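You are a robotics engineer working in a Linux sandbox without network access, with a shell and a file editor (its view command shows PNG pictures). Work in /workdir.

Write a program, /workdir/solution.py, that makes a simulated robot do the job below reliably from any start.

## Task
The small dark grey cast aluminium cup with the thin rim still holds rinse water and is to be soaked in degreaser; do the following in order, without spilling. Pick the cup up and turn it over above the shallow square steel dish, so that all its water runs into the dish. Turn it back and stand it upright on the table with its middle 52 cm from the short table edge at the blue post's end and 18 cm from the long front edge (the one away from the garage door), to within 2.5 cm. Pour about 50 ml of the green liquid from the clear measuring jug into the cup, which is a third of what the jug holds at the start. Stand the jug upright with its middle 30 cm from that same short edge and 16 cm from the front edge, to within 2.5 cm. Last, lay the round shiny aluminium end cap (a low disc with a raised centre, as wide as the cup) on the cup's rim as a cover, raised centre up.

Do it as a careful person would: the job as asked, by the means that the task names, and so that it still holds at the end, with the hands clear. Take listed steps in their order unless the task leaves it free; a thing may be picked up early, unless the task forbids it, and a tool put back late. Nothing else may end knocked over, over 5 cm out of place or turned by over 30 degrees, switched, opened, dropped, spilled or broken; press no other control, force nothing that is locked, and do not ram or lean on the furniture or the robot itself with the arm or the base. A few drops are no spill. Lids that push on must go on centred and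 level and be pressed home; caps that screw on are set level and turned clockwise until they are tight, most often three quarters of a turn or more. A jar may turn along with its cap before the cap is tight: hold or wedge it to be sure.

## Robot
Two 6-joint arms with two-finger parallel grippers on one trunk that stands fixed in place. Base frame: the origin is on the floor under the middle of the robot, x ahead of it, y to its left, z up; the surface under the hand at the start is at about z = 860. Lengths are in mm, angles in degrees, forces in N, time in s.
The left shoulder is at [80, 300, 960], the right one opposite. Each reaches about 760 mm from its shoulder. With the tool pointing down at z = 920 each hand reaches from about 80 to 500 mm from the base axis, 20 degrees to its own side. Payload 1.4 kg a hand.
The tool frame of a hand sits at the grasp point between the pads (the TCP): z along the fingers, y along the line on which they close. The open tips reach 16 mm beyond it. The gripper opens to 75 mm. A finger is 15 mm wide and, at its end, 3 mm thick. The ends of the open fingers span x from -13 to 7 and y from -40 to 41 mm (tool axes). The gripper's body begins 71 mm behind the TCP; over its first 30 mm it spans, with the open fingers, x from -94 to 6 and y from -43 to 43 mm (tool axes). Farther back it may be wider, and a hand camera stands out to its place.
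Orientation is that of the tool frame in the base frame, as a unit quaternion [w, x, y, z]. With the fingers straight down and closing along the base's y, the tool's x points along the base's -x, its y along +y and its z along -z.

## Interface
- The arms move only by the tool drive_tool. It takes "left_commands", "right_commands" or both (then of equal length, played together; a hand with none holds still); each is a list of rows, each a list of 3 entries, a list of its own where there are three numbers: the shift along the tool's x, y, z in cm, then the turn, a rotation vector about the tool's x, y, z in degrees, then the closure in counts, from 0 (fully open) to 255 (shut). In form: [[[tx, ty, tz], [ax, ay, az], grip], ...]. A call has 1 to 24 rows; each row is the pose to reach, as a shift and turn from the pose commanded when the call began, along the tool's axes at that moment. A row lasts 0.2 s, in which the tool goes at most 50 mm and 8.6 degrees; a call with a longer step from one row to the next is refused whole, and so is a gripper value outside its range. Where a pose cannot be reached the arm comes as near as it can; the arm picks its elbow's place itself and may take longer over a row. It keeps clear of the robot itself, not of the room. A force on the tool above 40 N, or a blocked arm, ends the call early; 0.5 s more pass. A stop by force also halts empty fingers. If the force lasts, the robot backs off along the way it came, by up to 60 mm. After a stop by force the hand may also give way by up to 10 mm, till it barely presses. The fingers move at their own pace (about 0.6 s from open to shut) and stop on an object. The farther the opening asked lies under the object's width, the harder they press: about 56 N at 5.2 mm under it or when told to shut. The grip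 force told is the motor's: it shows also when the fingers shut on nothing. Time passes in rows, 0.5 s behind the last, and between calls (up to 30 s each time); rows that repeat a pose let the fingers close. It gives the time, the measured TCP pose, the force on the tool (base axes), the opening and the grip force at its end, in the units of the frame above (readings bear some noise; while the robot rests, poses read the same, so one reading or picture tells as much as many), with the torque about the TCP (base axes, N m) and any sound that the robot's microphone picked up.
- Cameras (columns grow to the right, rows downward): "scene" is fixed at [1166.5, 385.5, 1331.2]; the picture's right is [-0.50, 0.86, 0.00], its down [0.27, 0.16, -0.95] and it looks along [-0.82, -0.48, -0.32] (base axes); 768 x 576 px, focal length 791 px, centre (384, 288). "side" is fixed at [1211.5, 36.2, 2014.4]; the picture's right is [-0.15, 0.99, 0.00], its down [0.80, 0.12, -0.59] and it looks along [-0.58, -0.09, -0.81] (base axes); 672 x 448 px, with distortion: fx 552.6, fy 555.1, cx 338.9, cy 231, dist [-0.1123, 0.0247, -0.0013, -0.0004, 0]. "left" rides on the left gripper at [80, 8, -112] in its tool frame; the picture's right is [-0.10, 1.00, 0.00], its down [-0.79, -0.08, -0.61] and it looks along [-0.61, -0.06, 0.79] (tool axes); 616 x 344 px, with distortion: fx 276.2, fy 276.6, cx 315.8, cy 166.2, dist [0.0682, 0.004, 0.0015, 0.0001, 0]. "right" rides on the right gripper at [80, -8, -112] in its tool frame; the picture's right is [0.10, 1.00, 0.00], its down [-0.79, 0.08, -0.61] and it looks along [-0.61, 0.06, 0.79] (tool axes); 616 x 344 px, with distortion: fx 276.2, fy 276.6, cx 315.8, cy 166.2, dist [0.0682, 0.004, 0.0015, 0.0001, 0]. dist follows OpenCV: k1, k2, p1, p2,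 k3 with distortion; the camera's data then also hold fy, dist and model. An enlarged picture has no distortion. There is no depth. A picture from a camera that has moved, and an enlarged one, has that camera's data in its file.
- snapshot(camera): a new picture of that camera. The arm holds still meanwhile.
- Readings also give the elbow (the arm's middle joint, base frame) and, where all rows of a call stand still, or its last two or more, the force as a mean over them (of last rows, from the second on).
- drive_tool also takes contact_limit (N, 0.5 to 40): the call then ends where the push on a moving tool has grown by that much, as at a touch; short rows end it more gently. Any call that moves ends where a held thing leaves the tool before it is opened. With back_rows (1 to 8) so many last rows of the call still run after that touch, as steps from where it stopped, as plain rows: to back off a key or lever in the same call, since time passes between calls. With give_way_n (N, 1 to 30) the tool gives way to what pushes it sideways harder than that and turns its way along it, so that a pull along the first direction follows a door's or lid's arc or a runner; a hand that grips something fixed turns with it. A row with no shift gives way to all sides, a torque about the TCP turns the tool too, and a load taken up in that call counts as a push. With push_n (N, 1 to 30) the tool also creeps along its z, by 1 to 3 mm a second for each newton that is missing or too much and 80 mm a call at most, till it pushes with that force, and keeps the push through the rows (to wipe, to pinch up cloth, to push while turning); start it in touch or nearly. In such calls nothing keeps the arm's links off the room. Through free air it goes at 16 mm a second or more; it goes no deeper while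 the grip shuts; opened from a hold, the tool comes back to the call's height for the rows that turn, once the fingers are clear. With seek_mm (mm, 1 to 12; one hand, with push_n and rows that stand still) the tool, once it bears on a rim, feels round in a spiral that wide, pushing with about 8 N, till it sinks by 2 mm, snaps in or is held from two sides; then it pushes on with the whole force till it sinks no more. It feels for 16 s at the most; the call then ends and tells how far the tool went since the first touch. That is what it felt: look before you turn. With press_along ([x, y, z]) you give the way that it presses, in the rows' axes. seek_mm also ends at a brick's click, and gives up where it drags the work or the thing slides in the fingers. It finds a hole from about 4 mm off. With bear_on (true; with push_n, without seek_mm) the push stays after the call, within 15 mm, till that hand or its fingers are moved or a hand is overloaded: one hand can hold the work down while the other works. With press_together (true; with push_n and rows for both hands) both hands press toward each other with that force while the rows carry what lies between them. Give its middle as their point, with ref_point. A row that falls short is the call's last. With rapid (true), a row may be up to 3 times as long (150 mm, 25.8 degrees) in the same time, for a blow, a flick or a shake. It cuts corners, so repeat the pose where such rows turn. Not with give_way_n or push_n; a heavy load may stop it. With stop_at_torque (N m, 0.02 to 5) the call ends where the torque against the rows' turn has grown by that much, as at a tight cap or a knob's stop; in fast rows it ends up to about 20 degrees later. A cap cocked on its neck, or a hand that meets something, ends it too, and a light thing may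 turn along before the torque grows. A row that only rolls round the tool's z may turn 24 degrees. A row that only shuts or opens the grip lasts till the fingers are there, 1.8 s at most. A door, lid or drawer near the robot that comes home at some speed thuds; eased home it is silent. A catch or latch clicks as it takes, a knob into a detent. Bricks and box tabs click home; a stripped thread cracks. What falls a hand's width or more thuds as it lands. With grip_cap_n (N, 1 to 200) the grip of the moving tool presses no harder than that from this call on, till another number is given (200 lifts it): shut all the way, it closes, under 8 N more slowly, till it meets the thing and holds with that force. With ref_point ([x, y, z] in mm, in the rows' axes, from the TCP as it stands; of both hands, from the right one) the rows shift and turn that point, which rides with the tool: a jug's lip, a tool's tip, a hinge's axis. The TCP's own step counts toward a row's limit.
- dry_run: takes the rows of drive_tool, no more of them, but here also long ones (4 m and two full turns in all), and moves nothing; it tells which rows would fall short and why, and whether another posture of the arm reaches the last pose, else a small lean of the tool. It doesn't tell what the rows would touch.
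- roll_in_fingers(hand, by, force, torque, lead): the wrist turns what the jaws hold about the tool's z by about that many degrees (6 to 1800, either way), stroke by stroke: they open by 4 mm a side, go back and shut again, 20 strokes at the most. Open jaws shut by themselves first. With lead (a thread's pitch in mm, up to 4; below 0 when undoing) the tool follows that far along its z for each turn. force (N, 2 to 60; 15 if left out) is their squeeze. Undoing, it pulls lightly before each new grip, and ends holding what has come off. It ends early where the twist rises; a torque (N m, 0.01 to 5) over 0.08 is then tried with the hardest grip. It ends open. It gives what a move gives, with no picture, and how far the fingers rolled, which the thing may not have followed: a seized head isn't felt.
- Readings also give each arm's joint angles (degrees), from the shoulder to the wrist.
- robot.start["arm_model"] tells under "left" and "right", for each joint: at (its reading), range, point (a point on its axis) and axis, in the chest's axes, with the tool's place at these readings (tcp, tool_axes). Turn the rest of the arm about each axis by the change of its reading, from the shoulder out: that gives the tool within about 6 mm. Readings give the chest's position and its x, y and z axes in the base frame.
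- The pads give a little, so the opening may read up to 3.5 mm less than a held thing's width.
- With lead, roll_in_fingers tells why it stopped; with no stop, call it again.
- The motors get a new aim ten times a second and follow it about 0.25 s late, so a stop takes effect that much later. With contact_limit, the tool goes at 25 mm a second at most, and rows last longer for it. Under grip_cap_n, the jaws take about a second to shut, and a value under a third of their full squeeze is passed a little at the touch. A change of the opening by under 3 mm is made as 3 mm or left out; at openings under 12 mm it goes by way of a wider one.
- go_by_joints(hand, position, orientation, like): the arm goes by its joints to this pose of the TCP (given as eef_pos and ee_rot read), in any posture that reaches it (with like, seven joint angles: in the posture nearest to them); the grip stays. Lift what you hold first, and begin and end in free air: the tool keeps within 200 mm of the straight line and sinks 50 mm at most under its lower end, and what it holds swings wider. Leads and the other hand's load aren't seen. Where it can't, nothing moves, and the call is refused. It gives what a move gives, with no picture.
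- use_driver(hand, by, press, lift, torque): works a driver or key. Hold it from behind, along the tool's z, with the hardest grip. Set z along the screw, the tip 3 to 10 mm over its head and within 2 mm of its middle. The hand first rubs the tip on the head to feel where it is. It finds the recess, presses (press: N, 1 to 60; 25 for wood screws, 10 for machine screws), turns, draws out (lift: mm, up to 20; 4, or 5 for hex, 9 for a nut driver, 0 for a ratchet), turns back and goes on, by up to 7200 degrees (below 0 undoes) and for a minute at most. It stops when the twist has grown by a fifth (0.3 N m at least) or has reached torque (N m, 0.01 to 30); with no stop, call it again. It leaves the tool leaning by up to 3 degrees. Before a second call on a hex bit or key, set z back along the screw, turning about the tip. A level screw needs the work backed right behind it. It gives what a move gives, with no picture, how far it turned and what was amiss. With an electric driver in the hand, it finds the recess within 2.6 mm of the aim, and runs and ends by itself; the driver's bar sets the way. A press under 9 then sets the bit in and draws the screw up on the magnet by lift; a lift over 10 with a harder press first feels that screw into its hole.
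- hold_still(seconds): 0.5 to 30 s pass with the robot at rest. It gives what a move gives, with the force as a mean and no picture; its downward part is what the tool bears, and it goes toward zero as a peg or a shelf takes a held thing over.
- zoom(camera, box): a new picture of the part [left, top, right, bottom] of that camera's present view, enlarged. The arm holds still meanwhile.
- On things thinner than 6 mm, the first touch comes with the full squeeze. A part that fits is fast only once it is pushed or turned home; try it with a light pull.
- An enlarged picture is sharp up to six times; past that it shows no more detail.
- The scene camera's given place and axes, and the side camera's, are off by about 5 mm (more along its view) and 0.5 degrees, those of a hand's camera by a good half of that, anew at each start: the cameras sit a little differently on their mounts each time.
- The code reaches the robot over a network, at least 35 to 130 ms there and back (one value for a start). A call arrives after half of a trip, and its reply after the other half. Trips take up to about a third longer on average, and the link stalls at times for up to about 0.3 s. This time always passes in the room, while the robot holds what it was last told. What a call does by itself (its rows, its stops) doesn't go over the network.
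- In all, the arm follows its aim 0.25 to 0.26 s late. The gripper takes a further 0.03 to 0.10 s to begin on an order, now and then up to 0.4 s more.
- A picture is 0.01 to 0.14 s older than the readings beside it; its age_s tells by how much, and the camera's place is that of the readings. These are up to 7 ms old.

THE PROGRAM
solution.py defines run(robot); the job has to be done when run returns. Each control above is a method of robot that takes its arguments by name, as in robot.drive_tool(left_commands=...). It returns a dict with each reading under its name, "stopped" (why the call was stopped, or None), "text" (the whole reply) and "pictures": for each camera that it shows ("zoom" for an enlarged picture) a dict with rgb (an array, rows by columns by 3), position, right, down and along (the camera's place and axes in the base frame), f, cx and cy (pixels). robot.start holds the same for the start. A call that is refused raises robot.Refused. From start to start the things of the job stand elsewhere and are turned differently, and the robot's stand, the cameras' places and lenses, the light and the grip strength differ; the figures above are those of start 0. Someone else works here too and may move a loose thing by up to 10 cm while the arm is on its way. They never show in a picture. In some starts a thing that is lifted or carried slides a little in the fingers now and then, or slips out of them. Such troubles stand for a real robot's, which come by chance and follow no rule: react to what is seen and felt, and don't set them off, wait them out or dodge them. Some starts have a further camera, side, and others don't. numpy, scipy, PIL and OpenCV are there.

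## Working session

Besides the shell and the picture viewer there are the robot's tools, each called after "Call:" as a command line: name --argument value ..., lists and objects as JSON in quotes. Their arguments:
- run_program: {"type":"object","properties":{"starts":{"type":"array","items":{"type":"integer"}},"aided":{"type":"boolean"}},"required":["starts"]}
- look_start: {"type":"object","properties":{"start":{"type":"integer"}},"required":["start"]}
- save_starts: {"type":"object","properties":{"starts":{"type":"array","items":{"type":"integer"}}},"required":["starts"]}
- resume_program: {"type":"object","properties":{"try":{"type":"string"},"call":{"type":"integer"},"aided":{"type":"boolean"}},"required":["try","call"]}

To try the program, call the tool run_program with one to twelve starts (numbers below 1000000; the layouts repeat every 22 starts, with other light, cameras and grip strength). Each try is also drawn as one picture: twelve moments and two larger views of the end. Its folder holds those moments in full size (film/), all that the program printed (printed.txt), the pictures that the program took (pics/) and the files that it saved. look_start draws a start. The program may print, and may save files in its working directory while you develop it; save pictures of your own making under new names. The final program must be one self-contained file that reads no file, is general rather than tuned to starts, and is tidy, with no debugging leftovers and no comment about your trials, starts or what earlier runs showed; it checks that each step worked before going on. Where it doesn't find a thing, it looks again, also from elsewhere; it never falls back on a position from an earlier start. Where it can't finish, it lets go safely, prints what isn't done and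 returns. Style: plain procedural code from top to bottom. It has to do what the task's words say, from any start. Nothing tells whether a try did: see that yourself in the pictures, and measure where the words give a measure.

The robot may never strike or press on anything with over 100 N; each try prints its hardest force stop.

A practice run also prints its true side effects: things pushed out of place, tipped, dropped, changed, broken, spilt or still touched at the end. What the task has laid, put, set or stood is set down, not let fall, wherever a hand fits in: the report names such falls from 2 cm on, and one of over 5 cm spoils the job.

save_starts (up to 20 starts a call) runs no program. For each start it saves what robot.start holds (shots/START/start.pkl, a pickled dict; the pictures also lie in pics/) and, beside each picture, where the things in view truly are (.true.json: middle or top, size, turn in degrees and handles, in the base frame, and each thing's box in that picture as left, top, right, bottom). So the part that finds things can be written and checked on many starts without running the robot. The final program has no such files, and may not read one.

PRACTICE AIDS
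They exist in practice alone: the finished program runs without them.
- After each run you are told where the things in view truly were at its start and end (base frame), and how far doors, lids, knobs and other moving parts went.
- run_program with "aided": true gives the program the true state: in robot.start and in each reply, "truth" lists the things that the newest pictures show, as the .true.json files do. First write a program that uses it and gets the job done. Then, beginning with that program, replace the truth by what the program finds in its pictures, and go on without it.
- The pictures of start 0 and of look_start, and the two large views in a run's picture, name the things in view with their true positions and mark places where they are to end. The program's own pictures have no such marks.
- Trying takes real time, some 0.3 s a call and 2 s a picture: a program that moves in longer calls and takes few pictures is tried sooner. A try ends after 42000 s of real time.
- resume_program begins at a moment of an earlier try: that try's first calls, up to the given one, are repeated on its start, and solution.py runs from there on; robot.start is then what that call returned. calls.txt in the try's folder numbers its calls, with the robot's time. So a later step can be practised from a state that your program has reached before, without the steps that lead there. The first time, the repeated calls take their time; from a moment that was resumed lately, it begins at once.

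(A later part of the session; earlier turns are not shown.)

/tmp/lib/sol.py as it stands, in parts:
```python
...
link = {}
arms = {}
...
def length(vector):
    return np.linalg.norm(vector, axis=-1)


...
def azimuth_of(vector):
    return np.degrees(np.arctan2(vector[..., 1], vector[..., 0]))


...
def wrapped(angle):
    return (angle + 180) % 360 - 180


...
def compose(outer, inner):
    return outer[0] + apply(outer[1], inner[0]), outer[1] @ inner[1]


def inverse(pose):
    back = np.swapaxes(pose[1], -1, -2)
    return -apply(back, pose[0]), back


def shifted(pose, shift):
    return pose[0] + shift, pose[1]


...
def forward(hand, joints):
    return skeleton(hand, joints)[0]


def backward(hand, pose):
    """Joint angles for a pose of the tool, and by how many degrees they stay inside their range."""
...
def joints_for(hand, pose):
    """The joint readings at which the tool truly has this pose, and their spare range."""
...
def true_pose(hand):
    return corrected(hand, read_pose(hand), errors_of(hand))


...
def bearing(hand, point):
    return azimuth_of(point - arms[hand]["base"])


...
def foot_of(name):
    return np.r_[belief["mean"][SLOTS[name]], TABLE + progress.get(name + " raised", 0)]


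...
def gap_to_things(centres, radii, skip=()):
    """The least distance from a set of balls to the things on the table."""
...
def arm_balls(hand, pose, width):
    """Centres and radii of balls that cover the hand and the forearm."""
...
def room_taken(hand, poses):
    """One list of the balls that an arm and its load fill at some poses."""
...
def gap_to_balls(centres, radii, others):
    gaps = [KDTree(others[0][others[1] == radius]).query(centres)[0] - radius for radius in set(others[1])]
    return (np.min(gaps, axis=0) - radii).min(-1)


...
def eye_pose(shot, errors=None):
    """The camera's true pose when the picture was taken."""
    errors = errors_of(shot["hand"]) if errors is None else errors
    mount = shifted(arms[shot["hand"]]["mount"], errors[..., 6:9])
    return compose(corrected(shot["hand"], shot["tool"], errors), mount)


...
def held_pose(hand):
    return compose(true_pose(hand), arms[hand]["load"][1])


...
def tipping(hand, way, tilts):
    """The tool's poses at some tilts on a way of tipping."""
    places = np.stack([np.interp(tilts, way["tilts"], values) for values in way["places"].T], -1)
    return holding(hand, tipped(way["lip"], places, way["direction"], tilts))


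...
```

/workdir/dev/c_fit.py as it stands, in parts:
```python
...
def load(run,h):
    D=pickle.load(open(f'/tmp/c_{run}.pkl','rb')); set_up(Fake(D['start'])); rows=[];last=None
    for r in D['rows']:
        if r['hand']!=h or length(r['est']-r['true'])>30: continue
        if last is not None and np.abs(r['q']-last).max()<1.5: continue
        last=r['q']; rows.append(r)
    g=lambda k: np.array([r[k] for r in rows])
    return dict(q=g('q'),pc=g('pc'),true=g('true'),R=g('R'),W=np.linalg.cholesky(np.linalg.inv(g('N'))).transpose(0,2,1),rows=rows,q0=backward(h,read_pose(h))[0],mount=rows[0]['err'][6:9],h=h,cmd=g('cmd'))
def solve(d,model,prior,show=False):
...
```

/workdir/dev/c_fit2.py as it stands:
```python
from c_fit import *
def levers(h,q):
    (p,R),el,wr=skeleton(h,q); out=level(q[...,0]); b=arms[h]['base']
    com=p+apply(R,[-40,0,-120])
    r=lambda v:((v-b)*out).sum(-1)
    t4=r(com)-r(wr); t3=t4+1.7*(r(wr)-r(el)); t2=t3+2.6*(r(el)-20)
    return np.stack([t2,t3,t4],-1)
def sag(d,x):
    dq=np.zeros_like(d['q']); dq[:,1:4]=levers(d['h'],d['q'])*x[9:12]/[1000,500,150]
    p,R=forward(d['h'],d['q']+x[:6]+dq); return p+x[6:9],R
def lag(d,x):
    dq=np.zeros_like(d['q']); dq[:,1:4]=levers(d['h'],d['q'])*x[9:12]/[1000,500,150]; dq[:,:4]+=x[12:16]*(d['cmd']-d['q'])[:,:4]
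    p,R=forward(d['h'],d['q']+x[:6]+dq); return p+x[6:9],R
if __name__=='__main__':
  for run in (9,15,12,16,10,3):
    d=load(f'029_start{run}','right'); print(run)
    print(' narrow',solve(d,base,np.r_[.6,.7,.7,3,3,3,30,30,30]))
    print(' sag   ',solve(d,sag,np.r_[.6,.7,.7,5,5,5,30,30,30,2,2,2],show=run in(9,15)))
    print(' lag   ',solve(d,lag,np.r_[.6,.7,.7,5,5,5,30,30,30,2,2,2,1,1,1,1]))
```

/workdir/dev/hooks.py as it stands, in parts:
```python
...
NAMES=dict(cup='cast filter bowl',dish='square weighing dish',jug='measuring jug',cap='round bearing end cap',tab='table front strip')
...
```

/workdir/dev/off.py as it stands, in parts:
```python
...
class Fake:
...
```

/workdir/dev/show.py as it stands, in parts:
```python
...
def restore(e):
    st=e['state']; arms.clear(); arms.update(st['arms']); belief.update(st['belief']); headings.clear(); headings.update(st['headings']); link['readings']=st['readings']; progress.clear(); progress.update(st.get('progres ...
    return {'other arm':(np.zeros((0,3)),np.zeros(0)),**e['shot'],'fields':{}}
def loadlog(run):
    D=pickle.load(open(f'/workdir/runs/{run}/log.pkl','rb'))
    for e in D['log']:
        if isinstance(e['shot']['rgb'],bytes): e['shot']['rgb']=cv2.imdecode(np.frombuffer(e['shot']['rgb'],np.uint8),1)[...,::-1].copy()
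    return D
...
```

```bash
cd /workdir/dev && cat > c_fit3.py <<'E'
from c_fit2 import *
for run,s in ((9,[42,-5,-5]),(15,[-22,5,3])):
    d=load(f'029_start{run}','right'); h='right'; s=np.array(s,float)
    out=[]
    for r in d['rows']:
        p=forward(h,r['q']); dq=(backward(h,shifted(p,s/100))[0]-r['q'])*100
        e=(r['est']-r['true'])[0]-(r['err'][9]-s[0])
        out.append((np.abs(dq).max(),length(dq),e,r['i'],r['name'],r['q'].round(),dq.round(1),(r['est']-r['true']).round()))
    for o in sorted(out,key=lambda o:o[0]): print(f'{o[0]:5.1f} {o[1]:5.1f} {o[2]:5.0f}',*o[3:])
E
python c_fit3.py
```

```text
  7.2  11.6     2 17 cup [ 33.   2. 116.  -1.  -6.   4.] [-4.5  7.2 -6.4 -1.1  4.  -2.1] [-0.  2.  5.]
  7.6  12.2     2 13 cup [34. 12. 70. 62. -5.  7.] [-4.5  7.2 -7.6  0.1  2.6 -3.7] [-0.  1. 11.]
  7.8  12.4     0 43 cup [32. 12. 69. 63. -5.  7.] [-4.3  7.4 -7.8  0.1  2.6 -3.5] [ 0. -1.  3.]
  7.9  12.0     1 19 cup [ 33.  15. 110.  -8.  -5.   4.] [-3.9  7.  -7.9  0.7  3.5 -1.8] [-0.  2.  0.]
  8.2  12.7     1 39 cup [31. 13. 69. 62. -4.  7.] [-4.2  7.6 -8.2  0.4  2.5 -3.4] [ 0. -1.  5.]
  8.3  12.8    -0 100 cup [31. 13. 67. 63. -5.  6.] [-4.2  7.6 -8.3  0.4  2.5 -3.4] [ 1. -0.  3.]
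  8.7  11.4    -1 98 dish [-10.  -2.  84.  61.  -2.   2.] [ 0.4  8.7 -7.2 -1.5 -0.3  0.3] [ 1. -0.  2.]
  8.7  11.4    -0 78 dish [-9. -1. 84. 61. -3.  3.] [ 0.4  8.7 -7.2 -1.4 -0.2  0.3] [-0. -3.  3.]
  8.7  11.4     1 41 dish [-9. -1. 84. 61. -3.  3.] [ 0.4  8.7 -7.2 -1.4 -0.2  0.3] [ 1. -1.  4.]
  8.7  11.4     9 11 dish [-9. -2. 85. 61. -3.  3.] [ 0.3  8.7 -7.2 -1.5 -0.1  0.2] [ 8. -2. -8.]
  8.7  13.1     1 80 cup [31. 14. 66. 64. -4.  6.] [-4.1  7.8 -8.7  0.7  2.4 -3.3] [1. 1. 2.]
  8.9  12.8     3 132 cup [30. 17. 86. 19. -5.  4.] [-3.5  7.7 -8.9  1.   2.9 -1.9] [ 4. -3.  5.]
  9.1  12.7     2 25 cup [ 32.  25. 100.  -8.  -5.   4.] [-3.5  7.  -9.1  2.   3.2 -1.6] [1. 1. 2.]
  9.2  12.8     5 21 cup [ 32.  27. 102. -11.  -5.   4.] [-3.5  6.9 -9.2  2.2  3.1 -1.6] [ 4.  2. -1.]
 10.0  13.7     8 104 cap [16. 16. 93. 16. -4.  3.] [ -2.3   8.7 -10.    1.2   1.9  -1.3] [10. -0. -0.]
 10.0  13.5     9 37 cup [29. 28. 97. -5. -4.  4.] [ -3.2   7.4 -10.    2.5   2.8  -1.6] [ 9. -0.  1.]
 10.1  13.6    10 35 cup [29. 28. 95. -2. -6.  4.] [ -3.2   7.4 -10.1   2.5   2.7  -1.7] [10.  1. -2.]
 10.3  14.6     6 53 jug [ 27.  16.  69.  42.  23. -98.] [ -3.5   8.6 -10.3   2.6   2.7  -2.3] [6. 0. 2.]
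 10.3  14.0     8 114 cap [30. 26. 83. 15. -5.  4.] [ -3.3   7.9 -10.3   2.3   2.7  -1.8] [10. -1.  1.]
 10.4  14.0    10 120 cup [30. 27. 85. 11. -5.  4.] [ -3.2   7.8 -10.4   2.4   2.7  -1.8] [12. -2. -0.]
 10.6  15.0     7 88 jug [  25.   15.   69.   48.   31. -109.] [ -3.3   8.9 -10.6   3.    2.4  -2.6] [9. 1. 1.]
 11.9  15.4    14 106 cap [16. 27. 88.  9. -4.  3.] [ -2.1   8.8 -11.9   3.    1.7  -1.2] [17. -0. -2.]
 12.0  16.4    10 90 jug [  25.   19.   64.   49.   31. -109.] [ -3.2   9.4 -12.    3.9   2.4  -2.5] [11.  0.  1.]
 12.1  16.6    15 70 jug [  25.   20.   64.   50.   31. -109.] [ -3.2   9.5 -12.1   3.9   2.3  -2.5] [15.  7. -3.]
 12.5  16.7    16 55 cup [  11.   17.   64.   66.   24. -103.] [ -2.   10.2 -12.5   3.    1.1  -1.8] [16. -2.  1.]
 12.8  16.9    17 15 cap [18. 20. 58. 65. -4.  4.] [ -2.7  10.  -12.8   2.6   1.6  -2.2] [14. -2.  4.]
 14.3  17.9    19 110 cap [16. 40. 81.  3. -4.  3.] [ -1.9   9.1 -14.3   5.1   1.6  -1.1] [20.  0. -2.]
 14.3  17.9    18 108 cap [16. 38. 80.  7. -4.  3.] [ -1.9   9.3 -14.3   4.9   1.6  -1.1] [21.  0. -1.]
 14.3  18.6    17 82 cap [17. 23. 54. 67. -3.  4.] [ -2.5  10.7 -14.3   3.5   1.5  -2. ] [19. -3.  0.]
 14.4  18.6    18 45 cap [18. 23. 54. 67. -4.  4.] [ -2.6  10.7 -14.4   3.5   1.5  -2.1] [18. -3. -0.]
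 14.4  18.1    22 112 cap [16. 38. 78.  7. -4.  3.] [ -1.9   9.4 -14.4   5.    1.6  -1.1] [24. -1. -1.]
 14.7  19.0    17 102 cap [17. 23. 53. 67. -3.  4.] [ -2.5  10.9 -14.7   3.7   1.5  -2. ] [20. -2. -0.]
 15.8  21.1    19 32 cup [-32.  59.  53.  74.  78.  49.] [  2.1   8.8 -15.8  -2.9   0.2  10.2] [19. -2. -8.]
 15.8  19.5    21 29 cup [  5.  37.  71.  47. -51.  76.] [ -1.1  10.5 -15.8   4.2   0.4  -1.5] [21. -2. -1.]
  3.8   6.3    -2 17 cup [ 28.   4. 117.  12.   1.  -2.] [ 2.5 -3.8  3.4  0.4 -1.9  1.7] [-1. -0.  4.]
  4.0   6.6    -7 13 cup [29. 13. 72. 74. -0. -0.] [ 2.5 -3.8  4.  -0.2 -0.9  2.4] [-6. -2. 11.]
  4.2   6.4    -2 19 cup [ 28.  18. 110.   5.   1.  -1.] [ 2.2 -3.7  4.2 -0.6 -1.6  1.5] [-0.  1.  1.]
  4.2   5.7    -2 59 dish [  4. -13.  96.  75.  -0.   1.] [ 1.6 -4.2  2.5  1.7 -0.6  1.5] [-2.  0.  2.]
  4.2   5.7    -2 77 dish [  4. -12.  96.  74.  -0.   1.] [ 1.6 -4.2  2.5  1.7 -0.6  1.5] [-1.  2.  1.]
  4.2   5.7    -1 114 dish [  4. -12.  95.  76.   0.   1.] [ 1.6 -4.2  2.5  1.7 -0.6  1.5] [ 0.  3. -1.]
  4.2   5.7    -2 11 dish [  4. -12.  97.  75.  -1.   2.] [ 1.7 -4.2  2.5  1.8 -0.6  1.6] [ 0. -2. -8.]
  4.2   5.7    -2 41 dish [  4. -12.  96.  75.  -0.   1.] [ 1.7 -4.2  2.5  1.7 -0.6  1.5] [-0.  1.  3.]
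  4.2   5.7    -2 71 dish [  3. -12.  95.  75.   0.  -1.] [ 1.5 -4.2  2.6  1.7 -0.6  1.4] [-2.  2.  1.]
  4.7   7.1    -0 55 cup [  14.    9.   70.   71.   13. -101.] [ 1.8 -4.6  4.7 -0.5 -0.9  1.6] [-0.  1.  4.]
  4.8   6.9    -2 29 cup [ 20.  28.  91.  55. -51.  78.] [ 1.8 -3.7  4.8  1.  -0.2  2.7] [-1.  4.  1.]
  4.9   6.8    -3 25 cup [ 28.  28. 100.   5.   1.  -1.] [ 2.  -3.7  4.9 -1.2 -1.5  1.3] [-2. -0.  1.]
  4.9   6.8    -1 21 cup [ 28.  29. 101.   2.   1.  -1.] [ 2.  -3.6  4.9 -1.3 -1.5  1.3] [-0.  0.  1.]
  5.4   7.4    -3 32 cup [-21.  33. 109.  10.  82.  98.] [-0.5 -3.9  5.4  1.3  0.2 -2.8] [-1.  0. -2.]
  5.9   8.4     1 106 jug [  26.   20.   66.   57.   27. -101.] [ 2.  -4.7  5.9 -2.  -1.2  1.8] [ 2.  4. -2.]
  6.1   8.1    -2 120 cap [14. 25. 83. 32.  1. -1.] [ 1.3 -4.7  6.1 -1.4 -0.9  1. ] [-2.  5. -4.]
  6.3   8.1     0 35 cup [24. 38. 84. 10. -0. -0.] [ 1.6 -4.1  6.3 -2.1 -1.2  1.1] [2. 1. 1.]
  6.4   8.5    -2 140 cup [24. 30. 70. 39.  1. -1.] [ 1.7 -4.7  6.4 -1.8 -1.1  1.3] [-3.  2.  6.]
  6.5   8.4    -0 37 cup [25. 40. 82. 11.  1. -0.] [ 1.6 -4.2  6.5 -2.3 -1.2  1.1] [1. 3. 1.]
  6.7   9.1    -3 116 cup [25. 25. 53. 81.  0. -1.] [ 2.1 -5.   6.7 -1.7 -0.7  1.9] [-2.  3. -0.]
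  6.8   9.1    -5 43 cup [25. 25. 53. 80. -0. -0.] [ 2.1 -5.   6.8 -1.7 -0.7  1.9] [-4.  0.  4.]
  6.8   9.1    -2 89 jug [  26.   29.   64.   40.   21. -109.] [ 1.8 -4.9  6.8 -2.4 -1.3  1.3] [-1.  6.  1.]
  6.9   9.3    -4 79 cup [25. 25. 52. 81.  0. -1.] [ 2.1 -5.1  6.9 -1.8 -0.7  1.9] [-3.  4.  1.]
  7.0   9.3    -4 73 cup [25. 26. 52. 81.  1. -1.] [ 2.1 -5.1  7.  -1.8 -0.7  1.9] [-4.  3.  2.]
  7.0   9.3    -4 39 cup [25. 26. 52. 80. -0. -0.] [ 2.  -5.1  7.  -1.9 -0.7  1.9] [-3. -0.  5.]
  7.7   9.7    -2 122 cap [14. 37. 74. 29.  1. -1.] [ 1.2 -5.1  7.7 -2.6 -0.8  0.9] [-2.  5. -4.]
  7.8   9.9    -0 136 cup [24. 41. 65. 34.  1. -1.] [ 1.6 -5.   7.8 -2.8 -1.   1.2] [-1.  5. -1.]
  8.0  10.2    -2 130 cap [24. 40. 62. 37.  1. -1.] [ 1.6 -5.2  8.  -2.9 -1.   1.2] [-2.  7. -1.]
  8.9  11.4    -2 118 cap [ 21.  31.  46.  82.  -9. -14.] [ 1.8 -6.1  8.9 -2.6 -0.6  1.7] [-1.  2.  0.]
  9.5  12.0    -3 63 cap [ 3. 29. 53. 76. 18. 27.] [ 0.9 -6.6  9.5 -3.1 -0.3  0.8] [-3.  1. -1.]
  9.9  12.3    -4 126 cap [14. 51. 63. 25.  1. -1.] [ 1.1 -5.8  9.9 -4.1 -0.7  0.9] [-5.  5. -1.]
 10.0  12.5    -2 124 cap [14. 50. 62. 29.  1. -1.] [ 1.1 -6.  10.  -4.1 -0.7  0.9] [-3.  6. -2.]
 10.2  13.3    -4 61 cup [12. 29. 49. 73. 41. 22.] [ 1.3 -6.9 10.2 -4.3 -0.7  1.6] [-4.  4.  3.]
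 10.3  12.7    -3 128 cap [14. 50. 60. 29.  0. -1.] [ 1.1 -6.1 10.3 -4.2 -0.7  0.9] [-3.  7. -2.]
 14.9  18.6    -9 81 cap [ 9. 39. 40. 76. 22.  9.] [ 1.1 -9.  14.9 -6.3 -0.4  1. ] [-8.  5.  1.]
 15.6  19.4   -11 75 cap [ 9. 40. 39. 76. 22.  9.] [ 1.  -9.4 15.6 -6.6 -0.4  1. ] [-11.   5.   3.]
 15.7  19.6    -7 91 cup [ 11.  36.  36.  78.  25. -96.] [ 1.2 -9.5 15.7 -6.6 -0.6  1.2] [-6.  3.  5.]
 17.5  21.7   -11 45 cap [ 9. 42. 36. 77. 21. 10.] [  1.1 -10.2  17.5  -7.6  -0.5   1. ] [-10.   3.   3.]
 19.2  24.0   -10 53 jug [  22.   45.   33.   62.   32. -101.] [  1.5 -10.8  19.2  -9.1  -1.    1.4] [-9.  5. 10.]
 19.7  24.4    -2 15 cap [ 9. 44. 34. 78. 21. 10.] [  1.  -11.3  19.7  -8.8  -0.4   1. ] [-1.  6. -3.]
 21.7  27.0   -10 65 jug [  22.   46.   31.   63.   32. -101.] [  1.5 -12.1  21.7 -10.3  -1.    1.4] [-9. 14.  8.]
```

```bash
cd /workdir/dev && cat > c_fit4.py <<'E'
from c_fit2 import *
def mk(lim=None,sg=None,mode=0):
    def m(d,x):
        h=d['h']; k=9
        L=lim if lim else 8+x[k]; k+=lim is None
        c=x[k:k+3] if sg is None else np.array(sg)
        dq=np.zeros_like(d['q']); dq[:,1:4]=(levers(h,d['q'])-levers(h,d['q0']))*c/[1000,500,150]
        q=d['q']+x[:6]+dq; p=forward(h,q); s=x[6:9]
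        j=(backward(h,shifted(p,s/100))[0]-q)*100; f=np.minimum(1,L/(np.abs(j).max(1)+1e-9))[:,None]
        return (p[0]+f*s,p[1]) if mode==0 else forward(h,q+f*j)
    return m
P=np.r_[.6,.7,.7,4,4,4,30,30,30]
if __name__=='__main__':
  for run in (9,15,12,16,10,3):
    d=load(f'029_start{run}','right'); print(run)
    if run in (9,15):
        print(' lim free',solve(d,mk(None,[0,0,0]),np.r_[P,2]))
        print(' lim free sag',solve(d,mk(None,[.35,.2,.6]),np.r_[P,2]))
        print(' lim free sag joint',solve(d,mk(None,[.35,.2,.6],1),np.r_[P,2]))
    print(' lim 8 nosag',solve(d,mk(8,[0,0,0]),P))
    print(' lim 8 sag  ',solve(d,mk(8,[.35,.2,.6]),P))
    print(' lim 8 free ',solve(d,mk(8),np.r_[P,2,2,2]))
E
python c_fit4.py
```

```text
9
 lim free cost   83.3 n 34 lat 2.1 dep 3.7 rot 0.24 x [-0.33  0.01  1.97  8.72  2.07 -1.66 42.51 -4.28 -2.15  1.03]
 lim free sag cost   80.2 n 34 lat 2.1 dep 3.8 rot 0.24 x [-0.33 -0.05  1.61  8.78  2.07 -1.66 41.97 -4.35 -3.19  0.83]
 lim free sag joint cost   80.5 n 34 lat 2.2 dep 3.8 rot 0.24 x [-0.4   0.41  0.99  8.94  2.08 -1.73 40.08 -2.4  -2.53  0.88]
 lim 8 nosag cost   88.9 n 34 lat 2.4 dep 3.6 rot 0.25 x [-0.44  0.46  0.83  9.39  2.14 -1.74 39.89 -4.65 -4.97]
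 lim 8 sag   cost   84.7 n 34 lat 2.4 dep 3.6 rot 0.24 x [-0.48  0.24  0.71  9.39  2.14 -1.8  40.16 -3.49 -6.25]
 lim 8 free  cost   83.5 n 34 lat 2.3 dep 3.7 rot 0.24 x [-0.42  0.26  0.59  9.54  2.12 -1.72 40.04 -4.68 -5.73  0.41  0.89  0.27]
15
 lim free cost  100.1 n 41 lat 2.5 dep 4.0 rot 0.26 x [ -0.36   0.32   0.89  -5.71  -0.04  -0.09 -20.22   1.3    6.43   0.68]
 lim free sag cost   92.7 n 41 lat 2.5 dep 4.1 rot 0.24 x [ -0.38  -0.09   0.84  -5.65  -0.01  -0.11 -19.77   1.74   4.98   0.55]
 lim free sag joint cost   88.0 n 41 lat 2.4 dep 4.1 rot 0.24 x [ -0.39  -0.07   0.69  -5.56   0.    -0.12 -19.75   2.18   4.67   0.26]
 lim 8 nosag cost  100.6 n 41 lat 2.5 dep 4.0 rot 0.26 x [ -0.34   0.22   1.07  -5.77  -0.05  -0.07 -19.54   1.39   6.52]
 lim 8 sag   cost   93.0 n 41 lat 2.5 dep 4.1 rot 0.24 x [ -0.37  -0.17   0.99  -5.7   -0.02  -0.1  -19.22   1.8    5.02]
 lim 8 free  cost   86.8 n 41 lat 2.3 dep 4.1 rot 0.23 x [ -0.41  -0.44   1.33  -5.86   0.01  -0.12 -18.84   1.93   4.33   0.77  -1.51   0.99]
12
 lim 8 nosag cost   69.8 n 37 lat 1.5 dep 2.8 rot 0.23 x [-0.57  0.02  1.07 -2.67  1.15 -2.12 -7.16  2.47  3.53]
 lim 8 sag   cost   67.9 n 37 lat 1.5 dep 3.2 rot 0.22 x [-0.6  -0.43  0.88 -2.47  1.14 -2.14 -6.74  3.14  0.35]
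 lim 8 free  cost   64.2 n 37 lat 1.5 dep 2.6 rot 0.22 x [-0.63  0.13  0.71 -3.04  1.16 -2.16 -7.88  2.77  2.14 -0.1  -1.11  1.51]
16
 lim 8 nosag cost   83.4 n 41 lat 2.0 dep 2.5 rot 0.21 x [ 0.21  0.23  0.63  1.25 -1.08  1.48  8.11  0.75  0.68]
 lim 8 sag   cost   76.7 n 41 lat 1.9 dep 2.6 rot 0.20 x [ 0.18 -0.22  0.63  1.26 -1.08  1.44  8.58  1.3  -1.58]
 lim 8 free  cost   76.5 n 41 lat 1.9 dep 2.6 rot 0.20 x [ 0.19 -0.21  0.63  1.36 -1.08  1.45  8.69  1.25 -1.45  0.32  0.57  0.31]
10
 lim 8 nosag cost   82.2 n 58 lat 1.4 dep 2.5 rot 0.21 x [-0.6  -0.01  0.75 -0.19  0.68 -1.48  1.24  2.47  0.66]
 lim 8 sag   cost   71.9 n 58 lat 1.2 dep 2.7 rot 0.19 x [-0.58 -0.33  0.73 -0.15  0.7  -1.47  1.9   2.9  -0.68]
 lim 8 free  cost   70.5 n 58 lat 1.1 dep 2.7 rot 0.19 x [-0.58 -0.52  1.05 -0.28  0.71 -1.46  2.73  3.13 -0.8   0.57 -0.36  0.76]
3
 lim 8 nosag cost   44.2 n 28 lat 1.7 dep 2.1 rot 0.19 x [-0.31  0.02  0.85  0.44  0.14  4.67  4.52 -2.51  0.97]
 lim 8 sag   cost   37.4 n 28 lat 1.5 dep 2.4 rot 0.17 x [-0.31 -0.39  0.74  0.53  0.14  4.65  5.08 -1.89 -0.86]
 lim 8 free  cost   37.3 n 28 lat 1.5 dep 2.4 rot 0.17 x [-0.32 -0.39  0.77  0.44  0.15  4.65  5.04 -1.91 -0.84  0.37 -0.18  0.85]
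```

```bash
cd /workdir/dev && cat > j_seat.py <<'E'
from show import *
for run in sys.argv[1:]:
    L=loadlog(run)['log']; print(run)
    for i,e in enumerate(L):
        if e['box'] is None or not any(f[0]=='jug_outline' for f in e.get('fits',[])): continue
        k=restore(e); T=e['state']['truth'][NAMES['jug']]
        if T['tilt']>10: continue
        o=[]
        for f in e['fits']:
            p=compose(eye_pose(k),f[1]); c=p[0]+p[1]@[-15,0,72.5]
            o.append(f"{(c-T['centre']).round()} yaw {wrapped(azimuth_of(p[1][:,0])-T['yaw']-180):.0f} q {f[2]:.2f} v {f[3]:.2f}")
        ld=arms['left']['load']; 
        if ld: p=held_pose('left'); o.append(f"| prior {(p[0]+p[1]@[-15,0,72.5]-T['centre']).round()} yaw {wrapped(azimuth_of(p[1][:,0])-T['yaw']-180):.0f}")
        print(' ',i,k['hand'][0],T['centre'],T['yaw'],*o)
E
python j_seat.py 029_start15 029_start3 029_start10 029_start12; python show.py 029_start15 3 500 49 51 52 53 65 89
```

```text
029_start15
  9 l [641.0, 194.0, 932.0] -90.0 [ 6. -3.  2.] yaw 0 q 0.45 v 0.93 [ 5. -3.  2.] yaw 0 q 0.46 v 0.93
  47 l [641.0, 194.0, 932.0] -90.0 [ 6. -8.  2.] yaw -0 q 0.45 v 0.94
  49 l [641.0, 194.0, 932.0] -90.0 [-0. -7.  5.] yaw 0 q 0.48 v 0.70
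  51 l [641.0, 194.0, 932.0] -90.0 [ 1. -7.  2.] yaw 0 q 0.45 v 0.65
  53 r [645.0, 193.0, 951.0] -86.0 [-15.  -9.  10.] yaw 4 q 0.32 v 0.39 [-9.  5. 10.] yaw 11 q 0.54 v 0.38 | prior [-1. -7.  3.] yaw -4
  57 r [460.0, -135.0, 938.0] -155.0 [ 4.  8. 13.] yaw 11 q 0.28 v 0.79 [ 3.  4. -3.] yaw 6 q 0.43 v 0.81 | prior [ 8.  9. 16.] yaw 10
  65 r [649.0, 181.0, 966.0] -97.0 [-11.   7.   7.] yaw 10 q 0.38 v 0.48 [-9. 14.  8.] yaw 12 q 0.42 v 0.50 | prior [-7.  3. -2.] yaw 7
  67 r [655.0, 180.0, 937.0] -99.0 [-12.   7.   6.] yaw 8 q 0.42 v 0.49 [-9. 13.  7.] yaw 14 q 0.40 v 0.52 | prior [-11.   7.   6.] yaw 9
  69 l [661.0, 179.0, 932.0] -99.0 [-1. -7.  2.] yaw 0 q 0.48 v 0.79
  83 l [661.0, 179.0, 932.0] -99.0 [-0. -8.  2.] yaw 0 q 0.51 v 0.87
  85 l [661.0, 179.0, 932.0] -99.0 [ 2. -7.  1.] yaw 0 q 0.53 v 0.68
  87 l [661.0, 179.0, 932.0] -99.0 [ 2. -6.  0.] yaw -1 q 0.44 v 0.66
  89 r [664.0, 177.0, 951.0] -97.0 [-3. -0.  4.] yaw 1 q 0.43 v 0.42 [-1.  6.  1.] yaw 0 q 0.49 v 0.41 | prior [-2. -3.  3.] yaw -3
  93 r [456.0, -109.0, 950.0] -156.0 [-3.  7.  2.] yaw 1 q 0.52 v 0.60 [-3.  7.  2.] yaw 1 q 0.53 v 0.60 | prior [2. 2. 5.] yaw 1
  106 r [561.0, 154.0, 959.0] -102.0 [ 0.  2. -1.] yaw -4 q 0.46 v 0.45 [ 2.  4. -2.] yaw 0 q 0.56 v 0.47 | prior [-11.   0.  -2.] yaw 2
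  108 r [549.0, 153.0, 945.0] -99.0 [ 2.  2. -2.] yaw 0 q 0.56 v 0.45 [ 2.  3. -0.] yaw -0 q 0.52 v 0.45 | prior [ 1.  2. -2.] yaw -1
  110 l [549.0, 149.0, 932.0] -100.0 [ 4. -4.  1.] yaw 1 q 0.53 v 0.81
  112 l [549.0, 149.0, 932.0] -100.0 [ 3. -6.  1.] yaw 1 q 0.53 v 0.81
029_start3
  9 l [488.0, 287.0, 932.0] -90.0 [7. 2. 1.] yaw 0 q 0.50 v 0.90 [2. 2. 4.] yaw 0 q 0.56 v 0.90
  47 l [488.0, 287.0, 932.0] -90.0 [2. 1. 2.] yaw 0 q 0.55 v 0.91
  49 l [488.0, 287.0, 932.0] -90.0 [4. 0. 3.] yaw -1 q 0.50 v 0.70
  51 l [488.0, 287.0, 932.0] -90.0 [3. 3. 2.] yaw -1 q 0.50 v 0.67
  53 r [492.0, 285.0, 952.0] -87.0 [0. 6. 1.] yaw -4 q 0.49 v 0.46 [1. 0. 4.] yaw 0 q 0.59 v 0.50 | prior [-1.  3.  2.] yaw -4
  57 r [408.0, -59.0, 947.0] -153.0 [ 2. -0.  4.] yaw 1 q 0.52 v 0.74 [ 1.  2. -2.] yaw 1 q 0.58 v 0.74 | prior [2. 1. 8.] yaw 0
  70 r [503.0, 201.0, 949.0] -94.0 [ 0. -0.  5.] yaw -0 q 0.53 v 0.52 [1. 0. 3.] yaw -0 q 0.58 v 0.52 | prior [-1.  6.  7.] yaw 3
  72 r [502.0, 214.0, 937.0] -90.0 [-1. -2.  4.] yaw 0 q 0.60 v 0.50 [-1. -2.  3.] yaw -0 q 0.61 v 0.50 | prior [-0. -3.  5.] yaw -1
  74 l [508.0, 209.0, 932.0] -90.0 [5. 3. 0.] yaw 1 q 0.53 v 0.75
  76 l [508.0, 209.0, 932.0] -90.0 [3. 2. 1.] yaw 1 q 0.55 v 0.78
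029_start10
  9 l [497.0, 206.0, 932.0] -90.0 [ 6. -0.  2.] yaw 0 q 0.44 v 0.89 [ 2. -0.  5.] yaw 1 q 0.49 v 0.89
  27 l [497.0, 206.0, 932.0] -90.0 [1. 0. 3.] yaw 1 q 0.51 v 0.93
  65 l [497.0, 206.0, 932.0] -90.0 [2. 0. 4.] yaw 1 q 0.51 v 0.92
  67 l [497.0, 206.0, 932.0] -90.0 [ 2. -2.  3.] yaw -0 q 0.53 v 0.68
  69 l [497.0, 206.0, 932.0] -90.0 [ 3. -0.  1.] yaw 2 q 0.43 v 0.66
  71 r [502.0, 205.0, 949.0] -84.0 [ 0. -2.  2.] yaw -4 q 0.50 v 0.47 [ 2. -1.  0.] yaw 1 q 0.58 v 0.48 | prior [-1. -1.  6.] yaw -4
  75 r [463.0, -66.0, 954.0] -152.0 [3. 2. 1.] yaw 1 q 0.42 v 0.78 [ 2.  2. -2.] yaw -2 q 0.45 v 0.80 | prior [ 2.  4. 10.] yaw 2
  88 r [555.0, 204.0, 958.0] -88.0 [ 3. -2.  4.] yaw 0 q 0.56 v 0.53 [ 3. -2.  3.] yaw 0 q 0.56 v 0.53 | prior [3. 1. 4.] yaw -0
  90 r [550.0, 212.0, 937.0] -89.0 [ 4. -3.  5.] yaw 0 q 0.53 v 0.55 [ 4. -3.  2.] yaw 0 q 0.56 v 0.55 | prior [ 3. -2.  5.] yaw 1
  92 l [557.0, 213.0, 932.0] -87.0 [1. 0. 1.] yaw 1 q 0.53 v 0.80
  94 l [557.0, 213.0, 932.0] -87.0 [ 1. -1.  1.] yaw 1 q 0.50 v 0.81
  106 l [557.0, 213.0, 932.0] -87.0 [ 1. -0.  1.] yaw 0 q 0.51 v 0.80
  122 l [557.0, 213.0, 932.0] -87.0 [ 2. -1.  0.] yaw 0 q 0.50 v 0.80
  136 l [557.0, 213.0, 932.0] -87.0 [ 2. -0.  1.] yaw 0 q 0.51 v 0.81
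  144 l [557.0, 213.0, 932.0] -87.0 [ 1. -1.  1.] yaw 1 q 0.50 v 0.81
  158 l [557.0, 213.0, 932.0] -87.0 [ 2. -0.  0.] yaw 0 q 0.51 v 0.81
  166 l [557.0, 213.0, 932.0] -87.0 [2. 0. 1.] yaw 1 q 0.50 v 0.81
029_start12
  9 l [683.0, 256.0, 932.0] -90.0 [ 6. -1.  3.] yaw 0 q 0.45 v 0.97 [ 6. -1.  3.] yaw 0 q 0.45 v 0.97
  49 l [683.0, 256.0, 932.0] -90.0 [ 0. -3.  3.] yaw 1 q 0.45 v 0.94
  51 l [683.0, 256.0, 932.0] -90.0 [ 0. -4.  3.] yaw 0 q 0.48 v 0.68
  53 l [683.0, 256.0, 932.0] -90.0 [ 1. -1.  1.] yaw 4 q 0.44 v 0.65
  55 r [689.0, 256.0, 950.0] -82.0 [-3.  1.  3.] yaw -4 q 0.42 v 0.27 [-13.   2.  12.] yaw -1 q 0.46 v 0.15 | prior [-4. -2.  4.] yaw -4
  59 r [517.0, -26.0, 950.0] -140.0 [0. 3. 0.] yaw -5 q 0.45 v 0.73 [ 0.  5. -3.] yaw -0 q 0.45 v 0.75 | prior [1. 1. 4.] yaw -4
  72 r [608.0, 252.0, 948.0] -84.0 [-2.  1.  4.] yaw -4 q 0.45 v 0.41 [-1.  2.  3.] yaw 1 q 0.54 v 0.41 | prior [-6.  3.  8.] yaw -3
  74 r [603.0, 254.0, 937.0] -87.0 [-1.  2.  2.] yaw 1 q 0.54 v 0.43 [-0.  7. -0.] yaw 0 q 0.54 v 0.42 | prior [-1.  2.  4.] yaw 1
  76 l [605.0, 255.0, 932.0] -87.0 [ 0. -1.  0.] yaw 1 q 0.54 v 0.79
  78 l [605.0, 255.0, 932.0] -87.0 [ 1. -3.  1.] yaw 3 q 0.49 v 0.80
  96 l [605.0, 255.0, 932.0] -87.0 [ 0. -2.  1.] yaw 1 q 0.53 v 0.81
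  104 l [605.0, 255.0, 932.0] -87.0 [ 0. -2.  1.] yaw 1 q 0.53 v 0.80
```

View /tmp/a.png

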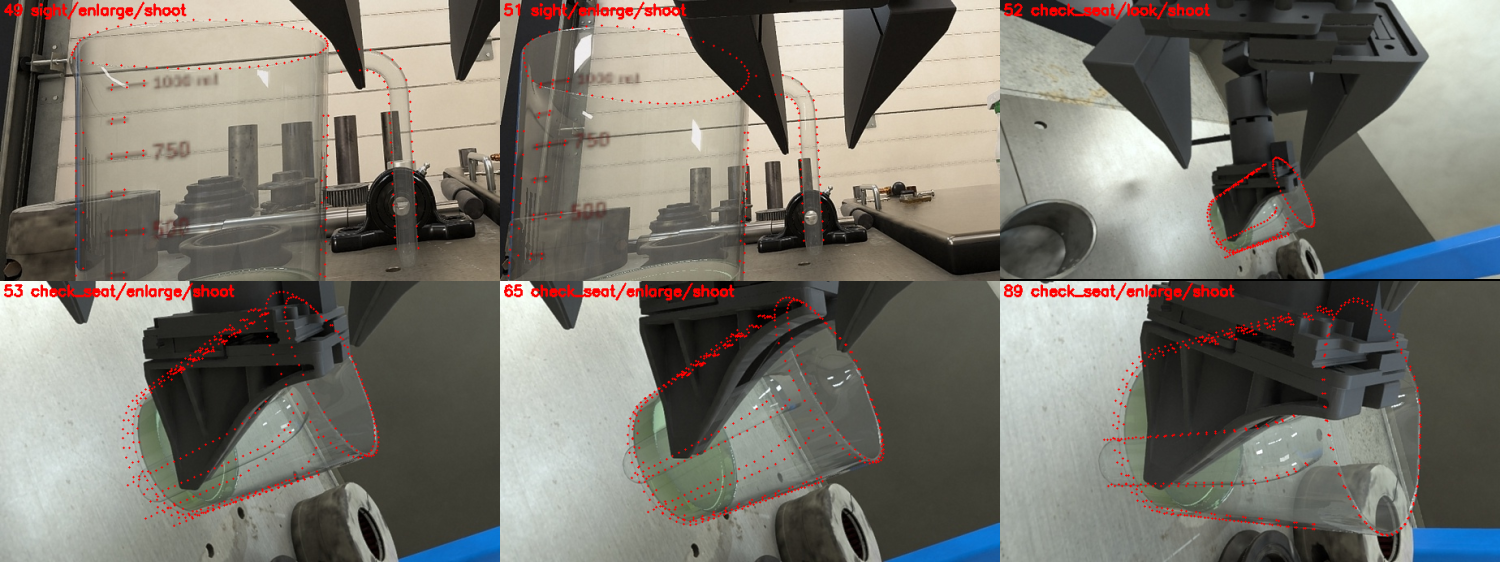

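```bash
cd /workdir/dev && python - <<'E'
from show import *
D=loadlog('029_start15'); L=D['log']; link['robot']=Fake(D['start'])
e=L[57]; k=restore(e); way=arms['left']['way']; print(way['direction'],bearing('left',foot_of('cup')),way['places'][:,2]-860,way['spare'])
p=compose(eye_pose(k),e['fits'][1][1])
for seat in (arms['left']['load'][1],compose(inverse(true_pose('left')),p)):
    arms['left']['load']=('jug',seat); print(inverse(seat)[0])
    tilts=way['tilts']; tool=tipping('left',way,tilts); c,r=arm_balls('left',tool,9.5)
    print('spare',joints_for('left',tool)[1]); print('things',gap_to_things(c,r)); print('table',(c[...,2]-r).min(-1)-860); print('other',gap_to_balls(c,r,room_taken('right',true_pose('right'))))
    print(joints_for('left',tool)[0][[0,8,-1]])
E
```

```text
35.439458321029086 -34.507170320438455 [166. 162. 160. 156. 150. 144. 138. 130. 120. 110.  98.  86.  72.  62.  62.  62.  62.  62.] [72.33 69.55 66.71 63.85 60.97 58.09 55.25 52.46 49.75 47.17 45.13 43.28 41.65 40.27 39.16 38.3  32.9  25.54]
[-106.07   10.57   63.98]
spare [72.33 69.55 66.72 63.85 60.97 58.1  55.25 52.46 49.75 47.17 45.14 43.29 41.65 40.27 39.16 38.3  32.9  25.54]
things [ 81.83  91.53 103.53 114.31 123.59 133.   142.49 150.12 155.3  149.95 144.34 137.91 129.13 122.67 123.74 124.72 125.57 126.24]
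table [ 37.68  46.42  57.89  67.97  76.58  85.59  94.9  102.38 107.92 113.4  116.7  119.71 120.3  124.38 137.83 150.55 150.94 145.94]
other [56.65 57.72 45.65 37.15 33.17 32.78 36.4  44.6  56.25 59.86 58.6  56.29 57.03 57.81 57.44 62.4  66.12 62.43]
[[-51.44  27.66 101.38 -14.84 -14.28   7.17]
 [-41.48  26.8   96.19 -21.02 -36.85 -31.47]
 [-28.63  40.14  89.6  -56.56 -48.94 -92.46]]
[-99.75   5.83  82.11]
spare [74.71 73.67 70.73 67.74 64.71 61.66 58.62 55.61 52.65 49.79 47.44 45.24 43.23 41.43 39.88 38.61 36.   28.72]
things [ 93.75 103.33 115.16 125.5  134.17 142.92 151.71 158.56 157.05 150.99 144.36 136.97 127.17 120.   120.92 121.7  122.27 122.59]
table [ 53.75  62.64  74.14  84.14  92.53 101.21 110.06 116.97 121.83 126.52 128.94 130.96 130.5  133.43 145.67 157.12 164.29 158.04]
other [49.44 41.16 30.35 24.49 24.26 28.43 36.64 47.31 48.07 52.49 51.98 53.32 57.9  62.65 66.18 70.82 66.79 67.14]
[[-51.92  26.45  99.67 -13.29 -10.08   5.66]
 [-40.59  26.42  92.76 -15.47 -33.96 -31.26]
 [-27.07  40.33  86.24 -47.69 -49.65 -89.28]]
```

```bash
cd /workdir/dev && for n in cap cup dish jug wall; do echo $n; cat ../runs/0{13,14,15,16,17,29}_*/dev.txt 2>/dev/null | grep " fit .* $n at" | awk '{print $(NF-2)}' | sort -n | awk '{a[int($1*20)]++} END{for(i=-2;i<20;i++) if(a[i]) printf "%.2f:%d ", i/20,a[i]; print ""}'; done;  grep -E " fit .* cap at.*q 0\.[0-3].*seen (1|0.9)" ../runs/0{13,14,15,16,17,29}_*/dev.txt | cut -c9-170
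```

```text
cap
0.00:3 0.10:1 0.15:11 0.30:2 0.35:2 0.40:11 0.45:32 0.50:45 0.55:66 0.60:116 0.65:125 0.70:25 0.75:10 
cup
0.00:1 0.05:3 0.10:17 0.15:4 0.20:2 0.25:4 0.35:1 0.40:3 0.45:7 0.50:18 0.55:21 0.60:27 0.65:114 0.70:199 0.75:155 0.80:106 0.85:22 
dish
0.40:1 0.55:4 0.60:11 0.65:10 0.70:28 0.75:71 0.80:49 
jug
0.05:4 0.15:4 0.25:10 0.30:30 0.35:54 0.40:166 0.45:189 0.50:199 0.55:148 0.60:46 0.65:11 
wall
0.45:6 0.50:8 0.55:5 0.60:1 0.70:3 0.75:12 0.80:8 
013_start12/dev.txt:[34 47.8]  fit 17 cap at [761.7, -354.5, 864.3] moved [2.2, 6.5, 4.3] [0.0, 0.0, 0.0] q 0.17 seen 1.00
013_start12/dev.txt:[38 55.5]  fit 19 cap at [744.8, -426.3, 858.8] moved [16.8, 1.2, -1.2] [0.0, 0.0, 0.0] q 0.16 seen 1.00
013_start12/dev.txt:[41 58.8]  fit 21 cap at [590.5, -236.6, 857.5] moved [2.5, -1.6, -2.5] [0.0, 0.0, 0.0] q 0.16 seen 1.00
013_start12/dev.txt:[44 64.0]  fit 23 cap at [747.8, 105.7, 858.3] moved [5.8, 8.2, -1.7] [0.0, 0.0, 0.0] q 0.12 seen 1.00
013_start16/dev.txt:[31 43.4]  fit 15 cap at [818.0, -402.4, 865.4] moved [-5.0, 4.1, 5.4] [0.0, 0.0, 0.0] q 0.19 seen 1.00
013_start16/dev.txt:[34 45.6]  fit 17 cap at [795.8, -476.0, 859.4] moved [18.3, -10.0, -0.6] [0.0, 0.0, 0.0] q 0.15 seen 1.00
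015_start12/dev.txt:[32 46.0]  fit 15 cap at [767.6, -354.1, 862.4] moved [2.6, 4.0, 2.4] [0.0, 0.0, 0.0] q 0.16 seen 1.00
015_start6/dev.txt:[31 44.4]  fit 15 cap at [768.1, -354.1, 864.8] moved [-0.7, 1.8, 4.8] [0.0, 0.0, 0.0] q 0.17 seen 1.00
016_start12/dev.txt:[31 44.7]  fit 15 cap at [763.0, -353.4, 864.2] moved [-1.3, 5.8, 4.2] [0.0, 0.0, 0.0] q 0.16 seen 1.00
017_start12/dev.txt:[31 47.9]  fit 15 cap at [762.2, -354.6, 865.3] moved [-2.5, 3.7, 5.3] [0.0, 0.0, 0.0] q 0.16 seen 1.00
017_start6/dev.txt:[31 48.0]  fit 15 cap at [772.1, -354.4, 856.7] moved [10.9, 2.1, -3.3] [0.0, 0.0, 0.0] q 0.15 seen 1.00
017_start6/dev.txt:[429 694.6]  fit 131 cap at [612.0, 51.5, 912.5] moved [-8.8, 1.8, -7.6] [-6.4, 12.6, 0.1] q 0.38 seen 1.00
029_start10/dev.txt:[272 442.5]  fit 104 cap at [529.3, -92.9, 862.2] moved [0.2, -4.1, 2.2] [0.0, 0.0, 0.0] q 0.04 seen 1.00
029_start10/dev.txt:[289 469.8]  fit 112 cap at [527.0, -83.9, 859.4] moved [-2.3, 5.1, -0.6] [0.0, 0.0, 0.0] q 0.01 seen 1.00
029_start10/dev.txt:[291 469.8]  fit 114 cap at [545.8, -92.2, 861.0] moved [16.5, -3.1, 1.0] [0.0, 0.0, 0.0] q 0.03 seen 1.00
029_start10/dev.txt:[377 579.6]  fit 156 cap at [499.9, -24.2, 855.6] moved [-2.2, -1.8, -4.4] [0.0, 0.0, 0.0] q 0.31 seen 1.00
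029_start12/dev.txt:[31 60.7]  fit 15 cap at [760.9, -354.9, 866.6] moved [-3.4, 4.3, 6.6] [0.0, 0.0, 0.0] q 0.17 seen 1.00
```

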